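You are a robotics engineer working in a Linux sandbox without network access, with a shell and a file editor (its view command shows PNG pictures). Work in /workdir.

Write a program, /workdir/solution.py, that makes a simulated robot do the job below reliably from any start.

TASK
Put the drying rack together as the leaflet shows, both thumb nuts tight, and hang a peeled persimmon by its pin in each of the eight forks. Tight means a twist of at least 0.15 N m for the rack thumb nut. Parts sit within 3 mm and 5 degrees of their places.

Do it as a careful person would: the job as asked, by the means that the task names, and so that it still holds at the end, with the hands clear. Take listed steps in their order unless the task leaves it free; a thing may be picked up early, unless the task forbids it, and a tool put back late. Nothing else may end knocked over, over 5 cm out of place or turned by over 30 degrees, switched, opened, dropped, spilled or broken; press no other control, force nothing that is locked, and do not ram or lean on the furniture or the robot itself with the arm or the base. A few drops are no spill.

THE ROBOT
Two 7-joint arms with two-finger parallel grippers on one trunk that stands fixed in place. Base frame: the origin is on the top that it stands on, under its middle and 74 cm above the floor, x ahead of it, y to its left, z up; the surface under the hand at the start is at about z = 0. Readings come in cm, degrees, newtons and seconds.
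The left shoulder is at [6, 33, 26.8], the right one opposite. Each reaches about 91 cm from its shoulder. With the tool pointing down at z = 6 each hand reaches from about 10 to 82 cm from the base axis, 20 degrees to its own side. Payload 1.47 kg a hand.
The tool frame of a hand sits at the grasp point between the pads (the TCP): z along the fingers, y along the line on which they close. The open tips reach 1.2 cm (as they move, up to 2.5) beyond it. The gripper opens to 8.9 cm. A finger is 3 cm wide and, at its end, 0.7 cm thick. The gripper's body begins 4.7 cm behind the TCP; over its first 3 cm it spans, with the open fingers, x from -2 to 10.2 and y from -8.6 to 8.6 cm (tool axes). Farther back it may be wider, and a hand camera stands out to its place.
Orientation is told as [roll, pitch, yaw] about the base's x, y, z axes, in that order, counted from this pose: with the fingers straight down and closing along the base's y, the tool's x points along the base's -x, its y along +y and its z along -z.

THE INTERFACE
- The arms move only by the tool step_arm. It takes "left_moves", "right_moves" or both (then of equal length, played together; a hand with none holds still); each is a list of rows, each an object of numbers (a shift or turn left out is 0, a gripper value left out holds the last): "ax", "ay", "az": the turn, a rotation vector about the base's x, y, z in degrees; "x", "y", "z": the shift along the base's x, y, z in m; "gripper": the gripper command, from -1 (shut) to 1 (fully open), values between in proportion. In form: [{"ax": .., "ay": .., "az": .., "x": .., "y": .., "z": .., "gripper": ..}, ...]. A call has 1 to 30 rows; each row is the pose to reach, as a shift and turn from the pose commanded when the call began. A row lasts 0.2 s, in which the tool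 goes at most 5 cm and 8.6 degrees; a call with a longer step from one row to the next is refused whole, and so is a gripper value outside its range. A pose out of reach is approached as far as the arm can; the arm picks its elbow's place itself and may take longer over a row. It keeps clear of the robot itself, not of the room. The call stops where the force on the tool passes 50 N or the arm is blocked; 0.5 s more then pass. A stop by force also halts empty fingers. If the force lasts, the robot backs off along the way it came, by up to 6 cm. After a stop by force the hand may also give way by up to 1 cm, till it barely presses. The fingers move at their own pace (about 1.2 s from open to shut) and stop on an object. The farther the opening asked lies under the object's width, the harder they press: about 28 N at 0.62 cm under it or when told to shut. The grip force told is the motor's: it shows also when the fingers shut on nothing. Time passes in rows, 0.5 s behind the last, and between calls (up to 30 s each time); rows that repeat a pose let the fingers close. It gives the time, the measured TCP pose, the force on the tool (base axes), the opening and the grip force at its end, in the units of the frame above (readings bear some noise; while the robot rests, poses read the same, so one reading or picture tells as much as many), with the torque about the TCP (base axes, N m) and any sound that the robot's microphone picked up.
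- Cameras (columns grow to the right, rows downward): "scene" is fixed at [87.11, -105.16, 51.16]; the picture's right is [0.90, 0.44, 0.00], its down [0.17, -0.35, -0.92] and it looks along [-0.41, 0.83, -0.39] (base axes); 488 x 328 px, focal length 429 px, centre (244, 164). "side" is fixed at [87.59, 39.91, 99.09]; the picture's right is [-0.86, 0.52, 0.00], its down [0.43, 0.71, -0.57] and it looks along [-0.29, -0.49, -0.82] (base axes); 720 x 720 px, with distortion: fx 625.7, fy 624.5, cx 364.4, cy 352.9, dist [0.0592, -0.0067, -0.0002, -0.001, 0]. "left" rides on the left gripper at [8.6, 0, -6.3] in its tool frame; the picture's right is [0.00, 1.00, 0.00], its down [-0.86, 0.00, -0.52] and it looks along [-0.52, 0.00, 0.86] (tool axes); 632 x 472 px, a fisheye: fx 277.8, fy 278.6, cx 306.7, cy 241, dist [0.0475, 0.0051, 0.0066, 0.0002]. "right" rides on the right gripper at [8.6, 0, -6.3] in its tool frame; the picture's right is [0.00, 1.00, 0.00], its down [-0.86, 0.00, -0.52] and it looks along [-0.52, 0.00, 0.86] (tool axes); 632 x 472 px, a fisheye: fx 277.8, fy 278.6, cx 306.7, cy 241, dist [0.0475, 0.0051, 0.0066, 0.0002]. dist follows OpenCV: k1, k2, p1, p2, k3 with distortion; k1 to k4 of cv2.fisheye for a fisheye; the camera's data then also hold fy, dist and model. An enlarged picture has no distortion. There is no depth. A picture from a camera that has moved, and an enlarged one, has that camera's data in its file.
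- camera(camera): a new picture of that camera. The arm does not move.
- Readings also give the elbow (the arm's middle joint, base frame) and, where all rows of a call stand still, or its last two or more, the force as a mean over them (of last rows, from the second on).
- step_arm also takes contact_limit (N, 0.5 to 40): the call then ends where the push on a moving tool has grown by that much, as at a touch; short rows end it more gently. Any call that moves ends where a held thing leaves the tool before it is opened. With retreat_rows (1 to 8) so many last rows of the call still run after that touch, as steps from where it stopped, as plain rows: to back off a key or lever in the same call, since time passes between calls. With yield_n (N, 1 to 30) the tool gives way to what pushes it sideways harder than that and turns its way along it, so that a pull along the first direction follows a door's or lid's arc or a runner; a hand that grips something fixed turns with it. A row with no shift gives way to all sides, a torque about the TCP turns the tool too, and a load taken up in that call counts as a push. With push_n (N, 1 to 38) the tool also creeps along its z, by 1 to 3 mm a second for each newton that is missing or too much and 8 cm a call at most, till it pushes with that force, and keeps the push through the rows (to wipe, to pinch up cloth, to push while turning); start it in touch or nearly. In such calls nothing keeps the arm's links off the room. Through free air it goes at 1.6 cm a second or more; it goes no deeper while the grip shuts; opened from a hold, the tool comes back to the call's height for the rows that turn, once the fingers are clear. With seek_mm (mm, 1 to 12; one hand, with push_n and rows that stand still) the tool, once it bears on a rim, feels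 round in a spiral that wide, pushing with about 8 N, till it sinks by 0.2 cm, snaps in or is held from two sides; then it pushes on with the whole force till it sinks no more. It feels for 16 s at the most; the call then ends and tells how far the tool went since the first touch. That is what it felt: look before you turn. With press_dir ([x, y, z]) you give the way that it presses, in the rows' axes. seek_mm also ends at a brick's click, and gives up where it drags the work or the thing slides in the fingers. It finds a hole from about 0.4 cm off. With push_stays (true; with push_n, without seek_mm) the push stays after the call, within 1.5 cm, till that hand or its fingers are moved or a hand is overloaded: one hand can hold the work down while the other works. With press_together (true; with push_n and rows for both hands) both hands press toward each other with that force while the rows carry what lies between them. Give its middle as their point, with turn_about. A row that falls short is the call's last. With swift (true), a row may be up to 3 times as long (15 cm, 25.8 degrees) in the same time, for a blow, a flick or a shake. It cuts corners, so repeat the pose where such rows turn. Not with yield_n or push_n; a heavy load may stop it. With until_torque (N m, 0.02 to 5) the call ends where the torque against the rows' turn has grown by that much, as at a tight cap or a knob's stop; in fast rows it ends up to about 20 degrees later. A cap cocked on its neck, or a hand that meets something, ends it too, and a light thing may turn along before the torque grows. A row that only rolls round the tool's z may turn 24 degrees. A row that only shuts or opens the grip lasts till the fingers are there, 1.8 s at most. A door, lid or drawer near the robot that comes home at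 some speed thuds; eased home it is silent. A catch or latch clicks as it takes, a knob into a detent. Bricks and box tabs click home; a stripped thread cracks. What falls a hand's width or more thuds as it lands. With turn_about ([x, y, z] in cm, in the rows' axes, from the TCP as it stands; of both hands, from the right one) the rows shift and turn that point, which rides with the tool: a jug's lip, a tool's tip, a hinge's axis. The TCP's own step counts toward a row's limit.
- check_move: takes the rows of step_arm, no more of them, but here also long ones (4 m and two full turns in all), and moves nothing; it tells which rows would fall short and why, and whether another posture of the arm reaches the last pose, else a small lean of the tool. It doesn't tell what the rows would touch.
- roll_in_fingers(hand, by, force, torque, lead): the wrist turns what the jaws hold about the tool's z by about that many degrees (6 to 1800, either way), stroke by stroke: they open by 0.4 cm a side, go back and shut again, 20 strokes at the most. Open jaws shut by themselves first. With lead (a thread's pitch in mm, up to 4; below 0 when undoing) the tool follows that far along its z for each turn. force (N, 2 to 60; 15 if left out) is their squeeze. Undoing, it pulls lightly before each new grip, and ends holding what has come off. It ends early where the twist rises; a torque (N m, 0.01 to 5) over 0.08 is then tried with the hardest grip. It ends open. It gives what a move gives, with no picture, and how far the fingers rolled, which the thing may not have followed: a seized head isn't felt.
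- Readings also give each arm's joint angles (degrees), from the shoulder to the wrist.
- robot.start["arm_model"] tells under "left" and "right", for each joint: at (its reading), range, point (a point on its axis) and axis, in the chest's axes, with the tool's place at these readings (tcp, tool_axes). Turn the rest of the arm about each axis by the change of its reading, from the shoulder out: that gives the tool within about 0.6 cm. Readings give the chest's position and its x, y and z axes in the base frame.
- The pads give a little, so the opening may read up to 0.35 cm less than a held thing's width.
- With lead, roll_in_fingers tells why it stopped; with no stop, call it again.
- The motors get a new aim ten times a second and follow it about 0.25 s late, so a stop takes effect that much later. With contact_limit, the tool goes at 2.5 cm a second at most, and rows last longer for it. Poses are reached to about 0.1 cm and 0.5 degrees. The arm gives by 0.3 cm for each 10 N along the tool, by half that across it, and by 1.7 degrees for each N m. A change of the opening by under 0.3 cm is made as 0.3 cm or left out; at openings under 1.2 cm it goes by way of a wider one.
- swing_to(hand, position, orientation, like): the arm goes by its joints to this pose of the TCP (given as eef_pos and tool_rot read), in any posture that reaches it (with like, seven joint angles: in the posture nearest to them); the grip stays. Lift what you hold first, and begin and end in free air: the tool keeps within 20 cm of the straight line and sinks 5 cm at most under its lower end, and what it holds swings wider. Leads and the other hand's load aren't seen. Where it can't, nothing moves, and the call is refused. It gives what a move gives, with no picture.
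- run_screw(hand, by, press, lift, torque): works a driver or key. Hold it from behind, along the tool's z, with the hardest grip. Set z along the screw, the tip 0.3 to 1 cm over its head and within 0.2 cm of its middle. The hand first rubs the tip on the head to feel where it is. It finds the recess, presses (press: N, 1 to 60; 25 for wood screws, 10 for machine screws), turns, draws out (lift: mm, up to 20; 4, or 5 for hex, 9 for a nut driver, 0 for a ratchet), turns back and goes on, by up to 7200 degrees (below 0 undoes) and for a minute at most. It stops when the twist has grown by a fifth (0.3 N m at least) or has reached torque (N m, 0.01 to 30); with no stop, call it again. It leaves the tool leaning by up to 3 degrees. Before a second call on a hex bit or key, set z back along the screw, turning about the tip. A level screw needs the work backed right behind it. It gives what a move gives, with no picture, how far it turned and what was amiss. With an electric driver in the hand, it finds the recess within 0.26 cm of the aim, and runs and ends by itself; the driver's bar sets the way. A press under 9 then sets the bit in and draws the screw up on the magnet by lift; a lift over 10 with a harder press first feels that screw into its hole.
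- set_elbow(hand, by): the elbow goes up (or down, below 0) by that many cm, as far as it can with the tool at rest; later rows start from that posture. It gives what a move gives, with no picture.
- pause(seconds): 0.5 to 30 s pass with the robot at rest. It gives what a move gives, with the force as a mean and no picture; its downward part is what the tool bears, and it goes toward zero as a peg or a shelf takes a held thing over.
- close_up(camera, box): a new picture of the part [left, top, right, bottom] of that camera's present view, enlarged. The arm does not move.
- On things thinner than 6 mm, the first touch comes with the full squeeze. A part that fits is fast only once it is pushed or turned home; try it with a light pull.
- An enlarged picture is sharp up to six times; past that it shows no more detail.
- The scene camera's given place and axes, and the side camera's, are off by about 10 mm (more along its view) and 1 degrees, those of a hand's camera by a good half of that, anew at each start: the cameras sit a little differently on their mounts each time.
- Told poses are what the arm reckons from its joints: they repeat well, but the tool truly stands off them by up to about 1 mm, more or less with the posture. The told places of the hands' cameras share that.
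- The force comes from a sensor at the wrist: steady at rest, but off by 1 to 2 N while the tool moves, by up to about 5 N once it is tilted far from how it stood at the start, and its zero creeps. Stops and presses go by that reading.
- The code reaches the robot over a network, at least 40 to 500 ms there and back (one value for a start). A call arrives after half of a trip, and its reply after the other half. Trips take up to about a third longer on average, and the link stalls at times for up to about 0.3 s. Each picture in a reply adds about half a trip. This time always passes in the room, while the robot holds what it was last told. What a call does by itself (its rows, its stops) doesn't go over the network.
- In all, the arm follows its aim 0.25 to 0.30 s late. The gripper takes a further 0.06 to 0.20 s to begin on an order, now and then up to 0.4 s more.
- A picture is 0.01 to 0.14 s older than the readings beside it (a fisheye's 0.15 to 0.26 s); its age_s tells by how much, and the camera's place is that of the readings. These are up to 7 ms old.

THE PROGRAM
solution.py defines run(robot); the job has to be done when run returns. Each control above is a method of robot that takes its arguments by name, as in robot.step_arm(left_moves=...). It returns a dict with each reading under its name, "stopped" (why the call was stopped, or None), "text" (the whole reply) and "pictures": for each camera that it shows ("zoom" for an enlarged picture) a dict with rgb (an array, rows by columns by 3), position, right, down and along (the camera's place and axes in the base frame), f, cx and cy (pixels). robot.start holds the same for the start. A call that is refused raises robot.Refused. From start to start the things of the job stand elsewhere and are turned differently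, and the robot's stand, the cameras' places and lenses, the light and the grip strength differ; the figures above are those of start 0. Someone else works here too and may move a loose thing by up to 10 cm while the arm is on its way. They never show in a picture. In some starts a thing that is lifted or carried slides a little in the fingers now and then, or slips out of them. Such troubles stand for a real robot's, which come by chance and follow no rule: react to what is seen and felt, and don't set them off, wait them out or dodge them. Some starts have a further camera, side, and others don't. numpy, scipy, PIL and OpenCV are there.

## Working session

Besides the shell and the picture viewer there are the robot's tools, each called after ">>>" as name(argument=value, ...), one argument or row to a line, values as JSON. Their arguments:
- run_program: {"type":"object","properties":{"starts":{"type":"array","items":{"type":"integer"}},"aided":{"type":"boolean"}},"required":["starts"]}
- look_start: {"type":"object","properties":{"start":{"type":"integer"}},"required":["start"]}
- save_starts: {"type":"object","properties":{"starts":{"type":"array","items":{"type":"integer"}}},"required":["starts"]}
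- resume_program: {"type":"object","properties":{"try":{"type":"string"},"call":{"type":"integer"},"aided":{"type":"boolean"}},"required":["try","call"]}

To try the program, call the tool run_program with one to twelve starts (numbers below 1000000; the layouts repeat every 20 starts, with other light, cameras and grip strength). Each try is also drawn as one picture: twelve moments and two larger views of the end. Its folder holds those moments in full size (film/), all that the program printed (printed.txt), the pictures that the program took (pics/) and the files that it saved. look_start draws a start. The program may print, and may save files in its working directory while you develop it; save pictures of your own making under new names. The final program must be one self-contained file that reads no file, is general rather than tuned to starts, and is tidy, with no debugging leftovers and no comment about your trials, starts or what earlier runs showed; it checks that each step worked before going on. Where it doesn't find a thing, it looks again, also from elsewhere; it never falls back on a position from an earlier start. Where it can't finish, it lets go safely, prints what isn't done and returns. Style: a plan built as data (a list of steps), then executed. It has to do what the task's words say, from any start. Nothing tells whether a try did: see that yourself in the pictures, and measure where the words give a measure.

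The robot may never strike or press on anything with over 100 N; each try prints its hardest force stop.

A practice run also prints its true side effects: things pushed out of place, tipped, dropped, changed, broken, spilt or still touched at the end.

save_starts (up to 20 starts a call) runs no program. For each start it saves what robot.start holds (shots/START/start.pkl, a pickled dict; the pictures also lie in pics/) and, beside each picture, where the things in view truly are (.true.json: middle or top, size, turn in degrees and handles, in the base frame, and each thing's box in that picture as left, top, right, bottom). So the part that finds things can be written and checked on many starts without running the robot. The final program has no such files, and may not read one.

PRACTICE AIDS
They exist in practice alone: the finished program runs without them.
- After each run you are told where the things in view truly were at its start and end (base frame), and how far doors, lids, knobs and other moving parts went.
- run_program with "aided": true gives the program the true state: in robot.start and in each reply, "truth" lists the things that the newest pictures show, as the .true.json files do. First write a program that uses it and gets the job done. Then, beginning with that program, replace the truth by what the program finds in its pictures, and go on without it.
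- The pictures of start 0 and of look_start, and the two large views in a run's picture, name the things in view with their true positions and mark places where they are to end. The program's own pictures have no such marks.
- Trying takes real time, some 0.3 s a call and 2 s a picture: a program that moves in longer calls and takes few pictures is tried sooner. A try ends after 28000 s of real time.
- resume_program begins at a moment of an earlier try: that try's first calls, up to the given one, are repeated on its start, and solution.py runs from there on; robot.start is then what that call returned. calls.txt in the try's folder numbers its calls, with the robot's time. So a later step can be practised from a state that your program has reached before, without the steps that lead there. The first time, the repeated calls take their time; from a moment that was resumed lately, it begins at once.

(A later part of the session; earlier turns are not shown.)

```bash
cd /workdir; wc -l src/*; cat src/00_head.py src/10_geometry.py src/40_arms.py
```

```text
    19 src/00_head.py
    95 src/10_geometry.py
   122 src/20_shapes.py
   103 src/25_parts.py
   258 src/30_views.py
   134 src/35_overhead.py
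   149 src/37_kinds.py
    87 src/38_recognise.py
   263 src/40_arms.py
   199 src/50_scene.py
   290 src/60_planning.py
   529 src/70_job.py
    65 src/80_plan.py
  2313 total
"""Builds the persimmon drying rack and hangs eight persimmons in it.

Lengths are in cm and angles in degrees, in the robot's base frame unless said otherwise.
"""

import collections
import copy
import functools
import heapq
import itertools
import math
from dataclasses import dataclass, field

import cv2
import numpy as np
from scipy.optimize import linear_sum_assignment
from scipy.spatial import ConvexHull, cKDTree
from scipy.spatial.transform import Rotation

# ------------------------------------------------------------------ geometry

UP = np.array([0.0, 0.0, 1.0])
TOOL_DOWN = np.diag([-1.0, 1.0, -1.0])


def vec(*values):
    return np.array(values, float)


def unit(v):
    v = np.asarray(v, float)
    return v / (np.linalg.norm(v, axis=-1, keepdims=True) + 1e-12)


def norm(v):
    return float(np.linalg.norm(v))


def wrap(angle, period=360.0):
    return (angle + period / 2) % period - period / 2


def turn(rotvec):
    """Rotation matrix of a rotation vector in degrees."""
    return Rotation.from_rotvec(np.asarray(rotvec, float), degrees=True).as_matrix()


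def rotvec_of(matrix):
    return Rotation.from_matrix(matrix).as_rotvec(degrees=True)


def spin(angle):
    return turn([0.0, 0.0, angle])


def heading(v):
    return math.degrees(math.atan2(v[1], v[0]))


def bearing(angle):
    return vec(math.cos(math.radians(angle)), math.sin(math.radians(angle)), 0.0)


def between(a, b):
    """Rotation vector of the shortest turn that takes direction a to direction b."""
    axis = np.cross(a, b)
    angle = math.degrees(math.atan2(norm(axis), float(np.dot(a, b))))
    if norm(axis) < 1e-9:
        axis = np.cross(a, [0.6, 0.8, 0.0])
    return unit(axis) * angle


class Pose:
    """A rigid placement: axes R and origin p."""

    def __init__(self, p=(0.0, 0.0, 0.0), R=None):
        self.p = np.array(p, float)
        self.R = np.eye(3) if R is None else np.array(R, float)

    def __matmul__(self, other):
        return Pose(self.at(other.p), self.R @ other.R)

    def inverse(self):
        return Pose(-self.R.T @ self.p, self.R.T)

    def at(self, points):
        return np.asarray(points, float) @ self.R.T + self.p

    def local(self, points):
        return (np.asarray(points, float) - self.p) @ self.R

    def shifted(self, shift):
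        return Pose(self.p + shift, self.R)

    def nudged(self, twist):
        """Shifted by twist[:3] and turned about its own origin by twist[3:]."""
        return Pose(self.p + twist[:3], turn(twist[3:]) @ self.R)

    def offset_from(self, other):
        return np.concatenate([self.p - other.p, rotvec_of(self.R @ other.R.T)])

    @property
    def yaw(self):
        return heading(self.R[:, 0])

    @property
    def tilt(self):
        return math.degrees(math.acos(float(np.clip(self.R[2, 2], -1.0, 1.0))))


def level(x, y, z, yaw=0.0):
    return Pose((x, y, z), spin(yaw))


# ---------------------------------------------------------------------- arms

SHOULDERS = {"left": vec(6.0, 33.0, 26.8), "right": vec(6.0, -33.0, 26.8)}
WRIST_BACK, WRIST_ASIDE, UPPER_ARM, ARM_SPAN, ARM_RADIUS = 24.7, 7.6, 29.7, 64.9, 6.0
TWIST_LIMIT, WRIST_AHEAD = 150.0, 26.0
STILL = np.zeros(6)


class Trouble(Exception):
    """A step didn't work out; the message says how."""


def tool_axes(yaw, lean=(0.0, 0.0, 0.0)):
    return turn(lean) @ spin(yaw) @ TOOL_DOWN


def yaw_and_lean(axes):
    lean = between(-UP, axes[:, 2])
    return heading((turn(-lean) @ axes @ TOOL_DOWN)[:, 0]), lean


def hand_boxes(opening):
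    """The hand as boxes (x0, x1, y0, y1, z0, z1) in the tool frame: two finger ends, then the rest."""
    tip, pad = tip_reach(opening), opening / 2
    links = ((1.5, 0.0, 0.75, -2.6, 0.0), (1.5, 0.0, 1.9, -4.6, -2.6), (2.0, 0.3, 4.1, -9.0, -4.6))
    fingers = [(-half, half, *sorted((side * (pad + inner), side * (pad + outer))), tip + z0, tip + z1)
               for half, inner, outer, z0, z1 in links for side in (-1, 1)]
    body = [(-2.0, 2.0, -5.2, 5.2, -6.3, -4.7), (-3.8, 3.8, -5.2, 5.2, -16.0, -6.3),
            (-6.5, -3.5, -2.2, 2.2, -15.0, -9.5), (-4.6, 4.6, -4.6, 4.6, -26.0, -16.0)]
    camera = (3.0, 10.4, -2.2, 2.2, -10.5, -4.7)
    return np.array([*fingers, *body, camera])


def box_corners(box):
    return np.array(list(itertools.product(box[0:2], box[2:4], box[4:6])))


@functools.lru_cache(maxsize=None)
def hand_screen(opening):
    """The hand as its own camera sees it."""
    shape = Shape(1.0, 1.5)
    for box in hand_boxes(opening)[:-1]:
        shape.block(box_corners(box))
    return shape.done()


class Link:
    """The robot, with its newest readings."""

    def __init__(self, robot):
        self.robot = robot
        self.readings = robot.start

    def call(self, control, **arguments):
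        try:
            reply = getattr(self.robot, control)(**arguments)
        except self.robot.Refused as refusal:
            raise Trouble(f"{control} was refused: {refusal}") from None
        if "left_eef_pos" in reply:
            self.readings = reply
        return reply


class Arm:
    """One arm with its gripper and camera. Rows count from aim, the pose last commanded."""

    def __init__(self, link, name):
        self.link, self.name = link, name
        self.shoulder = SHOULDERS[name]
        self.side = 1.0 if name == "left" else -1.0
        self.lens = Lens()
        self.optics = link.robot.start["pictures"][name]
        self.mount = self.pose.inverse() @ View(self.optics, self.lens).told
        self.aim = self.pose

    def read(self, what):
        return self.link.readings[f"{self.name}_{what}"]

    @property
    def pose(self):
        angles = Rotation.from_euler("xyz", self.read("tool_rot"), degrees=True)
        return Pose(self.read("eef_pos"), angles.as_matrix() @ TOOL_DOWN)

    @property
    def opening(self):
        return float(self.read("opening"))

    @property
    def squeeze(self):
        return float(self.read("gripper_force"))

    @property
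    def force(self):
        return np.array(self.read("contact_force"), float)

    @property
    def swivel(self):
        """How far the upper arm has turned from the posture with the elbow up."""
        return abs(self.read("joint angles")[2])

    def neutral_yaw(self, p):
        """The yaw at which the last joint is in the middle of its range."""
        return heading(p - self.shoulder) + 180.0

    def posed(self, p, twist=0.0):
        return Pose(p, tool_axes(self.neutral_yaw(np.asarray(p, float)) + twist))

    def twist(self, pose):
        return wrap(yaw_and_lean(pose.R)[0] - self.neutral_yaw(pose.p))

    def spare_reach(self, pose):
        along = pose.R[:, 2]
        wrist = pose.p - WRIST_BACK * along - self.shoulder
        depth = wrist @ along
        return ARM_SPAN - math.hypot(depth, norm(wrist - depth * along) - WRIST_ASIDE)

    def reaches(self, pose, spare=0.7):
        return self.spare_reach(pose) > spare and abs(self.twist(pose)) < TWIST_LIMIT

    def within_reach(self, p, spare=2.5):
        """The point itself, or the nearest one toward the shoulder that the tool reaches pointing down."""
        p = np.array(p, float)
        while self.spare_reach(self.posed(p)) < spare:
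            p[:2] += unit((self.shoulder - p)[:2])
        return p

    def eased(self, pose, most=30.0):
        """The pose, leaning outward about the finger tips by as much as the arm needs to reach it."""
        axis, tips = np.cross(unit((pose.p - self.shoulder) * [1, 1, 0]), UP), vec(0.0, 0.0, tip_reach(0.0))
        for lean in np.arange(most + 0.5):
            leaning = Pose(pose.at(tips), turn(lean * axis) @ pose.R) @ Pose(-tips)
            if self.spare_reach(leaning) > 0.75:
                break
        return leaning

    def forearm(self, pose):
        """Points along the forearm, from the wrist toward the raised elbow."""
        along = pose.R[:, 2]
        back = pose.p - WRIST_BACK * along
        inward = self.shoulder - back
        wrist = back + WRIST_ASIDE * unit(inward - (inward @ along) * along)
        way, span = unit(wrist - self.shoulder), norm(wrist - self.shoulder)
        ahead = min((span ** 2 + UPPER_ARM ** 2 - (ARM_SPAN - UPPER_ARM) ** 2) / (2 * span), UPPER_ARM)
        elbow = self.shoulder + ahead * way + math.sqrt(max(UPPER_ARM ** 2 - ahead ** 2, 0.0)) * unit(UP - way[2] * way)
        return np.linspace(wrist, elbow, 8)

    def route(self, start, goal, stride=3.5, by=()):
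        """Poses from start to goal, by way of points, that never take the last joint past its stop."""
        corners = np.array([start.p, *by, goal.p])
        lengths = np.r_[0.0, np.cumsum(np.linalg.norm(np.diff(corners, axis=0), axis=1) + 1e-9)]
        turn0, turn1 = (np.r_[self.twist(pose), yaw_and_lean(pose.R)[1]] for pose in (start, goal))
        count = math.ceil(lengths[-1] / stride + (abs(turn1[0] - turn0[0]) + norm(turn1[1:] - turn0[1:])) / 7.5)
        poses = []
        for share in np.arange(1, count + 1) / count:
            p = vec(*(np.interp(share * lengths[-1], lengths, corners[:, axis]) for axis in range(3)))
            twist, *lean = turn0 + share * (turn1 - turn0)
            poses.append(Pose(p, tool_axes(self.neutral_yaw(p) + twist, lean)))
        return poses

    def way(self, start, *goals, stride=3.5):
        """The routes from goal to goal, joined."""
        legs = [(a, b) for a, b in zip((start, *goals), goals) if norm(b.offset_from(a)) > 1e-3]
        return [pose for a, b in legs for pose in self.route(a, b, stride)]

    def rows(self, twists, opening=None):
        names, scales = ("x", "y", "z", "ax", "ay", "az"), (0.01, 0.01, 0.01, 1, 1, 1)
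        grip = {} if opening is None else {"gripper": float(np.clip(2 * opening / FULL_OPENING - 1, -1, 1))}
        return {f"{self.name}_moves": [dict(zip(names, map(float, np.multiply(twist, scales))), **grip) for twist in twists]}

    def step(self, twists, opening=None, **options):
        """Plays rows given as twists from the aim. Gives why it was stopped, or None."""
        reply = self.link.call("step_arm", **self.rows(twists, opening), **options)
        end = self.aim.nudged(np.asarray(twists[-1], float))
        if reply["stopped"] and "contact_limit" in options and norm(twists[-1][3:]) < 1e-6:
            way = unit(end.p - self.aim.p)
            self.aim = self.aim.shifted(way * (way @ (self.pose.p - self.aim.p)))
        elif reply["stopped"] or "push_n" in options or "yield_n" in options:
            self.aim = self.pose
        else:
            self.aim = end
        error = self.pose.offset_from(self.aim)
        if norm(error[:3]) > 0.4 or norm(error[3:]) > 2.5:
            self.aim = self.pose
        return reply["stopped"]

    def follow(self, poses):
        """Goes through free air along poses that lie a row apart, and has to arrive."""
        poses = poses + poses[-1:]
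        for first in range(0, len(poses), 22):
            stretch, slack = poses[first:first + 22], 1.0 if first + 22 >= len(poses) else 3.0
            twists = [pose.offset_from(self.aim) for pose in stretch]
            lead = math.ceil(max(norm(twists[0][:3]) / 4.8, norm(twists[0][3:]) / 8.4))
            if stopped := self.step([twists[0] * k / lead for k in range(1, lead)] + twists):
                raise Trouble(f"the {self.name} hand was stopped: {stopped}")
            error = self.pose.offset_from(stretch[-1])
            if norm(error[:3]) > slack or norm(error[3:]) > 4.0 * slack:
                raise Trouble(f"the {self.name} hand fell short of its goal")

    def go(self, *goals, stride=3.5):
        self.follow(self.way(self.aim, *goals, stride=stride) or [self.aim])

    def slide(self, p):
        """A straight move that leaves the tool's axes as they are."""
        self.follow([Pose(q, self.aim.R) for q in np.linspace(self.aim.p, p, 2 + int(norm(p - self.aim.p) / 3.5))[1:]])

    def could_go(self, *goals):
        """Whether the joints allow that way; nothing moves."""
        poses = [pose for a, b in zip((self.aim, *goals), goals) for pose in self.route(a, b)[::-5][::-1]]
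        twists = [pose.offset_from(self.aim) for pose in poses[:30]]
        return "every row is in reach" in self.link.call("check_move", **self.rows(twists))["text"]

    def feel(self, shift, limit, stride=0.5):
        """A straight move that ends at a touch of that many newtons. Gives why it was stopped, or None."""
        count = int(np.clip(math.ceil(norm(shift) / stride), 1, 29))
        shares = [*(np.arange(1, count + 1) / count), 1.0]
        return self.step([np.r_[share * np.asarray(shift), 0, 0, 0] for share in shares], contact_limit=limit)

    def roll(self, angle, rate, **options):
        """Turns about the tool's z, clockwise as seen along the fingers."""
        count = math.ceil(abs(angle) / rate)
        return self.step([np.r_[0, 0, 0, self.aim.R[:, 2] * angle * k / count] for k in range(1, count + 1)], **options)

    def grip(self, opening):
        self.step([STILL], opening)

    def wait(self, seconds=0.5):
        self.link.call("pause", seconds=seconds)

    def screens(self):
        return [(hand_screen(round(self.opening, 1)), self.pose)]

    def wide_view(self):
        picture = self.link.call("camera", camera=self.name)["pictures"][self.name]
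        return View(picture, self.lens, self.screens())

    def outlook(self, pose):
        """A view with no picture in it, as the camera would have it with the tool at that pose."""
        view = View(self.optics, self.lens)
        view.told = pose @ self.mount
        return view

    def close_view(self, points, border=1.0):
        """An enlarged picture of the given points with some room about them."""
        whole = self.outlook(self.pose)
        points = np.asarray(points, float).reshape(-1, 3)
        pixels = whole.project(points)
        room = border * whole.focal[0] / np.linalg.norm(points - whole.eye.p, axis=1).min()
        low, high = pixels.min(0) - room, pixels.max(0) + room
        half = float(np.clip((high - low).max() / 2, 45, 200))
        middle = np.clip((low + high) / 2, half, whole.size - half)
        box = [int(v) for v in (*(middle - half), *(middle + half))]
        picture = self.link.call("close_up", camera=self.name, box=box)["pictures"]["zoom"]
        return View(picture, self.lens, self.screens())

    def unfold(self, position):
        """Swings to the position with the elbow up and the last joint mid-range."""
        outward = heading(position - self.shoulder)
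        self.link.call("swing_to", hand=self.name, position=[float(v) for v in position],
                       orientation=[0.0, 0.0, float(wrap(outward + 180.0))], like=[-self.side * outward, 0, 0, 110, 0, 75, 0])
        self.wait()
        self.aim = self.pose
```

```bash
cd /workdir; cat src/60_planning.py; cat /tmp/t15.py; cat /tmp/t16.py
```

```text
# ------------------------------------------------------------------ planning

EMPTY_HAND_HEIGHT = 23.0
CLEAR_MARGIN, BRUSHING_MARGIN = 0.55, -0.45


@dataclass(eq=False)
class Grasp:
    """An arm's way to take a thing: the grip, the opening to come with, and how far off to start."""

    arm: Arm
    thing: Thing
    grip: Grip
    opening: float
    standoff: float
    cost: float

    @property
    def tool(self):
        return self.grip.tool(self.thing.pose)


@dataclass
class Hold:
    """A part in a hand: the grip it was taken with, its pose in the tool frame, and where it lay."""

    arm: Arm
    kind: Kind
    grip: Grip
    pose: Pose
    origin: Pose

    def tool(self, pose):
        """The tool pose that brings the part to that pose."""
        return pose @ self.pose.inverse()

    @property
    def now(self):
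        return self.arm.pose @ self.pose


def backed(pose, distance):
    return pose.shifted(-distance * pose.R[:, 2])


def clears_floor(pose, opening, floor):
    over = gaps(np.zeros((0, 3)), pose, hand_boxes(opening), floor)[1]
    return over[:2].min() > 0.1 and over[2:].min() > 0.5


def clearance(arm, pose, opening, cloud, floor=0.0):
    """How far the hand and forearm keep from the cloud; the finger ends, which are placed best, need less."""
    if not clears_floor(pose, opening, floor):
        return -1.0
    beside, forearm = gaps(cloud, pose, hand_boxes(opening))[0], arm.forearm(pose)
    arm_gap = min(np.linalg.norm(cloud[::3, None] - forearm, axis=2).min(initial=99.0), forearm[:, 2].min()) - ARM_RADIUS
    return min(beside[:2].min() + 0.4, beside[2:].min(), arm_gap)


def way_up(arm, pose, room):
    """The pose, or one near it, from which the hand rises past what hangs over it; and whether that way is free.

    room(pose) tells how far the hand keeps from things. A way no tighter than the pose itself counts as free.
    """
    ways = [-pose.R[:, 2], *(bearing(yaw) for yaw in range(0, 360, 45))]
    here = room(pose) - 0.1
    most, best = -np.inf, pose
    for distance, way in [(0.0, UP), *itertools.product((3.0, 6.0, 9.0, 12.0), ways)]:
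        out, least = pose.shifted(distance * way), min(here, 1.2)
        if distance and not arm.reaches(out, 0.3):
            continue
        steps = [pose.shifted(d * way) for d in np.arange(1.5, distance + 0.1, 1.5)]
        for step in steps + [out.shifted(z * UP) for z in range(2, 17, 2)]:
            least = min(least, room(step)) if least > most else least
        if least > most and (not distance or pose is not arm.aim or arm.could_go(out)):
            most, best = least, out
        if most >= min(here, 1.2):
            break
    return best, most >= min(here, 0.5)


def strain(arm, pose):
    """A cost for poses near the ends of the arm's range, for those that lean far, and for a wrist near the trunk."""
    lean = math.degrees(math.acos(min(1.0, -pose.R[2, 2])))
    near_trunk = max(0.0, min(WRIST_AHEAD, pose.p[0]) - backed(pose, WRIST_BACK).p[0])
    return ((abs(arm.twist(pose)) / TWIST_LIMIT) ** 2 + 0.1 * max(0.0, 5.0 - arm.spare_reach(pose))
            + (lean / 55.0) ** 3 + 0.4 * near_trunk)


def attitudes(kind, held):
    """The ways of resting, with their costs, in which a part held that way can be set on a bare floor."""
    for landing, cost in kind.landings:
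        for roll in range(0, 360, max(kind.period, 30)) if landing.tilt > 1.0 else [0]:
            rest = landing @ level(0, 0, 0, roll)
            tool = rest @ held.inverse()
            if tool.R[2, 2] < -0.45 and abs(tool.R[2, 1]) < 0.3 and clears_floor(tool.shifted(0.1 * UP), 4.5, 0.0):
                yield rest, cost


def odd_grips(thing, floor):
    """Grips from all sides on a part as it lies; those cost less with which it can be stood up."""
    for handle in thing.kind.handles:
        across = thing.pose.R @ handle.across
        if abs(across[2]) > 0.75:
            continue
        for lean, side, shift, depth in itertools.product(range(-75, 76, 15), (1, -1), (0.0, -0.75, 0.75), handle.depths):
            along = turn(lean * across) @ unit(across[2] * across - UP)
            axes = np.stack([np.cross(side * across, along), side * across, along], 1)
            tips = Pose(thing.pose.at(handle.point) + axes @ [shift, 0.0, depth], axes)
            sunk = floor + 0.22 - tips.p[2] + 1.5 * abs(axes[2, 0]) + (handle.width / 2 + 1.3) * abs(across[2])
            if sunk < 0.2:
                grip = Grip(handle, thing.pose.inverse() @ tips.shifted(max(sunk, 0.0) * UP))
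                rests = attitudes(thing.kind, grip.tool(Pose()).inverse())
                rest, cost = (Pose(), 0.0) if handle.swings else next(rests, (thing.pose, 15.0))
                grip.cost = handle.cost + 0.5 * abs(shift) + handle.depths[0] - depth + 2.0 * abs(across[2]) + cost
                grip.rest_tilt = rest.tilt
                yield grip


def grasps(scene, arm, thing, grips, margin=CLEAR_MARGIN):
    """The grasps with which the arm can come at the thing freely, best first."""
    floor, own = scene.floor(thing.middle), thing.cloud
    cloud = scene.cloud(thing, floor + 0.25)
    queue, order = [], itertools.count()
    for grip in grips:
        pose = grip.tool(thing.pose)
        if pose.R[2, 2] < -0.24 and arm.reaches(pose):
            misses = sum(norm(pose.p - other.p) < 1.5 and (np.abs(np.diag(pose.R.T @ other.R)) > 0.95).all()
                         for other in scene.missed)
            cost = grip.cost + 1.5 * misses ** 2 + strain(arm, pose)
            standoff = 1.2 + max(0.0, tip_reach(grip.width) - pose.local(own)[:, 2].min())
            for spare, extra in ((2.0, 0.0), (1.0, 0.6)):
                grasp = Grasp(arm, thing, grip, grip.width + spare, standoff, cost + extra)
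                heapq.heappush(queue, (grasp.cost, next(order), grasp, False))

    def room(grasp):
        pose, least = grasp.tool, 1.5
        if not arm.reaches(backed(pose, grasp.standoff)) or gaps(own, pose, hand_boxes(grasp.grip.width + 0.5))[0].min() < 0.12:
            return -1.0
        for share, opening in ((0.0, grasp.opening), (0.0, grasp.grip.width), (0.5, grasp.opening), (1.0, grasp.opening)):
            if least > margin:
                least = min(least, clearance(arm, backed(pose, share * grasp.standoff), opening, cloud, floor))
        crowd, start = np.vstack([cloud, own]), backed(pose, grasp.standoff)
        free = least > margin and way_up(arm, start, lambda step: clearance(arm, step, grasp.opening, crowd))[1]
        return least if free else -1.0

    while queue:
        _, _, grasp, checked = heapq.heappop(queue)
        if checked:
            yield grasp
        elif (free := room(grasp)) > margin:
            grasp.cost += 2.0 * (1.5 - free) + 10.0 * max(0.0, CLEAR_MARGIN - free)
            heapq.heappush(queue, (grasp.cost, next(order), grasp, True))


def vantage(scene, arm, shape, pose, but, height, earlier=()):
    """A tool pose, that high over a thing or higher, with a free view of it from another side than the earlier views."""
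    points = pose.at(shape.cloud[::5])
    middle, cloud, screens = points.mean(0), scene.cloud(None, 3.0), scene.screens(pose.p, but)
    options = []
    for rise, twist, aside in itertools.product((0.0, 4.0, 8.0, 14.0), range(-120, 121, 40), (0.0, 6.0, 12.0)):
        over = arm.posed([*middle[:2], points[:, 2].max() + height + rise], twist)
        tool = arm.posed(arm.within_reach(over.at([aside, 0.0, 0.0])), twist)
        sight = unit((tool @ arm.mount).p - middle)
        alike = sum(max(0.0, 1.0 - norm(between(sight, unit(view.eye.p - middle))) / 50.0) for view in earlier)
        options.append((0.1 * (rise + aside) + 0.3 * strain(arm, tool) + 3.0 * alike, tool))
    best = (np.inf, None)
    for cost, tool in sorted(options, key=lambda option: option[0]):
        if cost < best[0] and clearance(arm, tool, FULL_OPENING, cloud) > 2.5:
            shown = arm.outlook(tool).behind(screens + [(hand_screen(FULL_OPENING), tool)]).clear(points).mean()
            best = min(best, (cost + 4.0 * (1.0 - shown), tool), key=lambda option: option[0])
    if best[1] is None:
        raise Trouble("there is no room to look from")
    return best[1]


def way_to(scene, arm, goal, hold=None):
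    """Poses that lead out, up, across, down and in to the goal; a part is carried low, and not along the table's edge."""
    cloud = scene.cloud(None, 1.6)
    tree = cKDTree(cloud)

    def room(pose, floor):
        hand = clearance(arm, pose, arm.opening, cloud)
        if not hold:
            return hand
        part = (pose @ hold.pose).at(hold.kind.shape.cloud)
        return min(hand, tree.query(part, distance_upper_bound=3.0)[0].min() + 0.6, part[:, 2].min() - floor + 0.8)

    def raised(pose, z):
        high = arm.eased(Pose([*pose.p[:2], max(z, pose.p[2])], pose.R), 20.0)
        while arm.spare_reach(high) < 0.7:
            high = high.shifted(0.5 * unit((arm.shoulder - high.p) * [1, 1, 0]))
        return high

    (start, _), (end, free) = (way_up(arm, pose, lambda pose: room(pose, -9.0)) for pose in (arm.aim, goal))
    if not free:
        raise Trouble(f"there is no free way down for the {arm.name} hand")
    corners = [scene.base.at([21.0 * x, 13.0 * y, 0.0]) for x, y in ((1, 1), (1, -1), (-1, -1), (-1, 1))]
    detours = [[]] + ([[corners[(i + k * turn_) % 4] for k in range(count)] for i in range(4)
                       for count, turn_ in ((1, 1), (2, 1), (2, -1))] if hold else [])
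    lowest = max(start.p[2], end.p[2]) if hold else max(min(start.p[2], end.p[2]), EMPTY_HAND_HEIGHT)
    brink = max((tray.at(TRAY.points)[:, 0].max() for tray in scene.trays), default=AREA[1]) - 4.0
    options = []
    for rise, detour in itertools.product(np.arange(0.0, 30.0, 1.5), detours):
        points = [start.p, *detour, end.p]
        length = sum(norm((b - a)[:2]) for a, b in zip(points, points[1:]))
        options.append((length + 12.0 * rise + 10.0 * sum(max(0.0, p[0] - brink) for p in detour), lowest + rise, detour))
    for _, z, detour in sorted(options, key=lambda option: option[0]):
        first, last = raised(start, z), raised(end, z)
        across = arm.route(first, last, by=[arm.within_reach([*p[:2], z], 1.0) for p in detour])
        if all(arm.reaches(pose, 0.3) and room(pose, FRUIT_HEIGHT + TRAY_FLOOR) > 2.0 for pose in across[::-1]):
            return arm.way(arm.aim, start, first, stride=2.5) + across + arm.way(last, end, goal, stride=2.5)
    raise Trouble(f"there is no free way for the {arm.name} hand")


def free_spots(scene, taken):
    """Level spots in and between the trays, with costs for lying far from an arm, near the edge or by tall things."""
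    outline = ConvexHull(np.vstack([pose.at(shape.cloud)[:, :2] for shape, pose in scene.solids() if shape in (TRAY, BASE)]))
    grid = np.array(list(itertools.product(np.arange(*AREA[:2], 1.5), np.arange(*AREA[2:], 1.5))))
    depth, room = -(grid @ outline.equations[:, :2].T + outline.equations[:, 2]).max(1), taken.query(grid)[0]
    tall = np.vstack([scene.cloud(None, 8.0), scene.base.at([0.0, 0.0, RAIL_SEAT])])
    cramped = np.maximum(0.0, 8.5 - cKDTree(tall[:, :2]).query(grid)[0])
    spots = []
    for i in np.argsort(cramped - room):
        if depth[i] > 2.0 and room[i] > 2.5 and all(norm(grid[i] - other[:2]) > 3.0 for other, _ in spots):
            far = max(norm(grid[i] - shoulder[:2]) for shoulder in SHOULDERS.values())
            cost = 0.2 * max(0.0, far - 66.0) + 0.3 * max(0.0, 7.0 - depth[i]) + 1.5 * cramped[i]
            cost += 2.0 * sum(norm(grid[i] - spot[:2]) < 5.0 for spot in scene.tried_spots)
            spots.append((vec(*grid[i], scene.floor(vec(*grid[i], 0.0))), cost))
    return spots[:40]


def landings(scene, arm, kind, held, start):
    """Poses on free spots at which a part held that way can be set down, best first; the rail's is on its bearers.

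    A leaning tool is best pointed away from the shoulder, and the top of a lying part toward it.
    """
    if kind is RAILS:
        yield from (pose for pose in (scene.bearers, scene.bearers @ level(0, 0, 0, 180)) if arm.reaches(pose @ held.inverse()))
    taken = cKDTree(scene.cloud(None, TRAY_FLOOR + 0.1)[:, :2])
    spots, options = free_spots(scene, taken), []
    for (rest, rest_cost), (spot, spot_cost), yaw in itertools.product(attitudes(kind, held), spots, range(0, 360, 30)):
        pose = level(*spot, yaw) @ rest
        tool = pose @ held.inverse()
        if arm.reaches(tool, 2.0) and (gap := taken.query(pose.at(kind.shape.cloud[::6])[:, :2])[0].min()) > 1.2:
            awkward = (2.0 * pose.R[:, 2] * (rest.tilt > 60.0) - tool.R[:, 2]) @ unit((spot - arm.shoulder) * [1, 1, 0])
            cost = rest_cost + spot_cost + strain(arm, tool) + awkward + 0.03 * norm(spot - start.p) - 0.4 * min(gap, 5.0)
            options.append((cost, pose, tool))
    for _, pose, tool in sorted(options, key=lambda option: option[0]):
        floor = scene.floor(pose.p)
        cloud = scene.cloud(None, floor + 0.25)

        def room(step):
            return clearance(arm, step.shifted(0.15 * UP), 4.5, cloud, floor)

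        if min(room(tool), room(backed(tool, 5.0))) > 1.0 and way_up(arm, backed(tool, 3.0), room)[1]:
            yield pose


def leads_on(scene, arms, thing):
    """Whether the thing can be taken as it lies: from above if it stands, else so that it can be set down more upright."""
    grips = thing.kind.top_grips
    if thing.pose.tilt > 20.5:
        grips = [grip for grip in odd_grips(thing, scene.floor(thing.middle)) if grip.rest_tilt < thing.pose.tilt - 15.0]
    return any(next(grasps(scene, arm, thing, grips), None) for arm in arms)


def seats(scene, arm, place, held):
    """The ways, in the base's frame, in which the arm can seat a part held that way, best first."""
    cloud, options = scene.cloud(None, 3.0), []
    for tool_yaw in place.kind.tool_yaws:
        yaw = Pose(R=tool_axes(tool_yaw) @ held.R).yaw
        seat = level(*place.seat, round(yaw / place.kind.period) * place.kind.period)
        halfway, outside = (scene.base @ seat.shifted(share * place.approach) @ held.inverse() for share in (0.5, 1.0))
        tool = arm.eased(outside, 2.0 * place.lean)
        if arm.reaches(tool) and arm.reaches(arm.eased(halfway, place.lean)) and clearance(arm, tool, 4.0, cloud) > 1.0:
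            facing = tool.R[:, 0] @ scene.base.R @ unit(place.approach)
            options.append((strain(arm, tool) + 0.4 * facing, seat))
    return [seat for _, seat in sorted(options, key=lambda option: option[0])]


def effort(scene, arm, thing, place):
    """A cost for bringing the thing to the place with that arm."""
    there = scene.base.at(place.seat + place.approach)
    lift = place.kind.top_grips[0].tool(Pose()).p
    at_thing, at_place = (arm.spare_reach(arm.posed(p + lift)) for p in (thing.pose.p + 5.0 * UP, there))
    return (norm((thing.middle - there)[:2]) + 4.0 * max(0.0, 6.0 - min(at_thing, at_place))
            + 1000.0 * (at_thing < 0.8) + 200.0 * (at_place < 0.8) + 100.0 * max(0.0, 0.25 - thing.merit) / 0.25)


exec(open('/workdir/dev/lib.py').read())
import time
S,M,cp,ca=pickle.load(open('/workdir/runs/036_start108/steps.pkl','rb'))
chest=Pose(cp,np.array(ca).T)
def fk(name,q):
    m=M[name]; T=chest; P=[];A=[]
    for a,a0,p,ax in zip(q,m['at'],m['point'],m['axis']):
        P.append(T.at(p)); A.append(T.R@ax); T=T@Pose(p,turn((a-a0)*unit(ax)))@Pose(-np.array(p))
    return np.array(P),np.array(A),T@Pose(m['tcp'],np.array(m['tool_axes']).T)
def ik(name,q,poses,W=np.ones(7)):
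    q=np.array(q,float); off=fk(name,q)[2].inverse()@poses[0]; out=[]
    for g in poses[1:]:
        for _ in range(2):
            P,A,T=fk(name,q); T=T@off; J=np.vstack([np.cross(A,T.p-P).T*math.radians(1),A.T]); e=g.offset_from(T)
            q=q+W*(J.T@np.linalg.solve((J*W)@J.T+1e-4*np.eye(6),e))
        out.append(q)
    return out
def swivel(name,q):
    P,A,T=fk(name,q); w=unit(P[4]-P[1]); e=P[3]-P[1]; e=unit(e-(e@w)*w); u=unit(UP-w[2]*w); return math.degrees(math.atan2(np.cross(u,e)@w,u@e))
if __name__=='__main__':
  R=[]
  for n,name,q0,poses,q1,st,opt,el in S:
    poses=[Pose(*p) for p in poses]
    if st or len(poses)<6 or opt: continue
    q=ik(name,q0,poses)[-1]; a,b,c=swivel(name,q0),swivel(name,q1),swivel(name,q)
    R.append((n,name[0],len(poses),round(a),round(b),round(c),norm(fk(name,q)[0][3]-fk(name,q1)[0][3]),norm(fk(name,q1)[0][3]-el),norm(fk(name,q1)[2].offset_from(poses[-1]))))
  E=np.array([r[6:] for r in R]); print(len(R),'elbow err pct',np.percentile(E[:,0],[50,90,99,100]),'fk',E[:,1:].max(0))
  for r in sorted(R,key=lambda r:-r[6])[:14]: print(r[:6],round(r[6],1))
  print('big drift'); 
  for r in sorted(R,key=lambda r:-abs(r[4]-r[3]))[:10]: print(r[:6],round(r[6],1))
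__name__='x'; exec(open('/tmp/t15.py').read())
def bones(name,q):
    P,A,T=fk(name,q); knee=P[4]-A[4]*((P[4]-P[3])@A[4]); C=[P[1],P[2],P[3],knee,P[4],P[6]]
    return [np.linspace(a,b,12) for a,b in zip(C,C[1:])]
def leaf(x,y,yaw): return cKDTree(level(x,y,0,yaw).at(LEAFLET.cloud))
F=[f for f in loadfits(36,108)]
lf=level(24,-8,0,90); c=lf.at(LEAFLET.cloud); print('top',c[c[:,2]>26].min(0),c[c[:,2]>26].max(0))
T=leaf(24,-8,90)
print('contact',[T.query(b)[0].min().round(1) for b in bones('right',[3.3, 65.1, 63.2, 109.9, 10.5, -11.1, -76.9])])
R=[]
for n,name,q0,poses,q1,st,opt,el in S:
    if st or len(poses)<4: continue
    Q=ik(name,q0,[Pose(*p) for p in poses])[::2]+[q1]
    D=np.array([[T.query(b)[0].min() for b in bones(name,q)] for q in Q]).min(0); R.append((D.min(),n,name[0],D.round(1),round(swivel(name,q1)),round(q1[1]),poses[-1][0].round(0)))
R.sort(key=lambda r:r[0])
for r in R[:14]: print(*r[1:])
print(np.percentile([r[0] for r in R],[5,10,25,50]))
for n in (264,272):
    s=[s for s in S if s[0]==n][0]; print(n,np.round(s[2]),np.round(s[4]),np.round(ik(s[1],s[2],[Pose(*p) for p in s[3]])[-1]))
```

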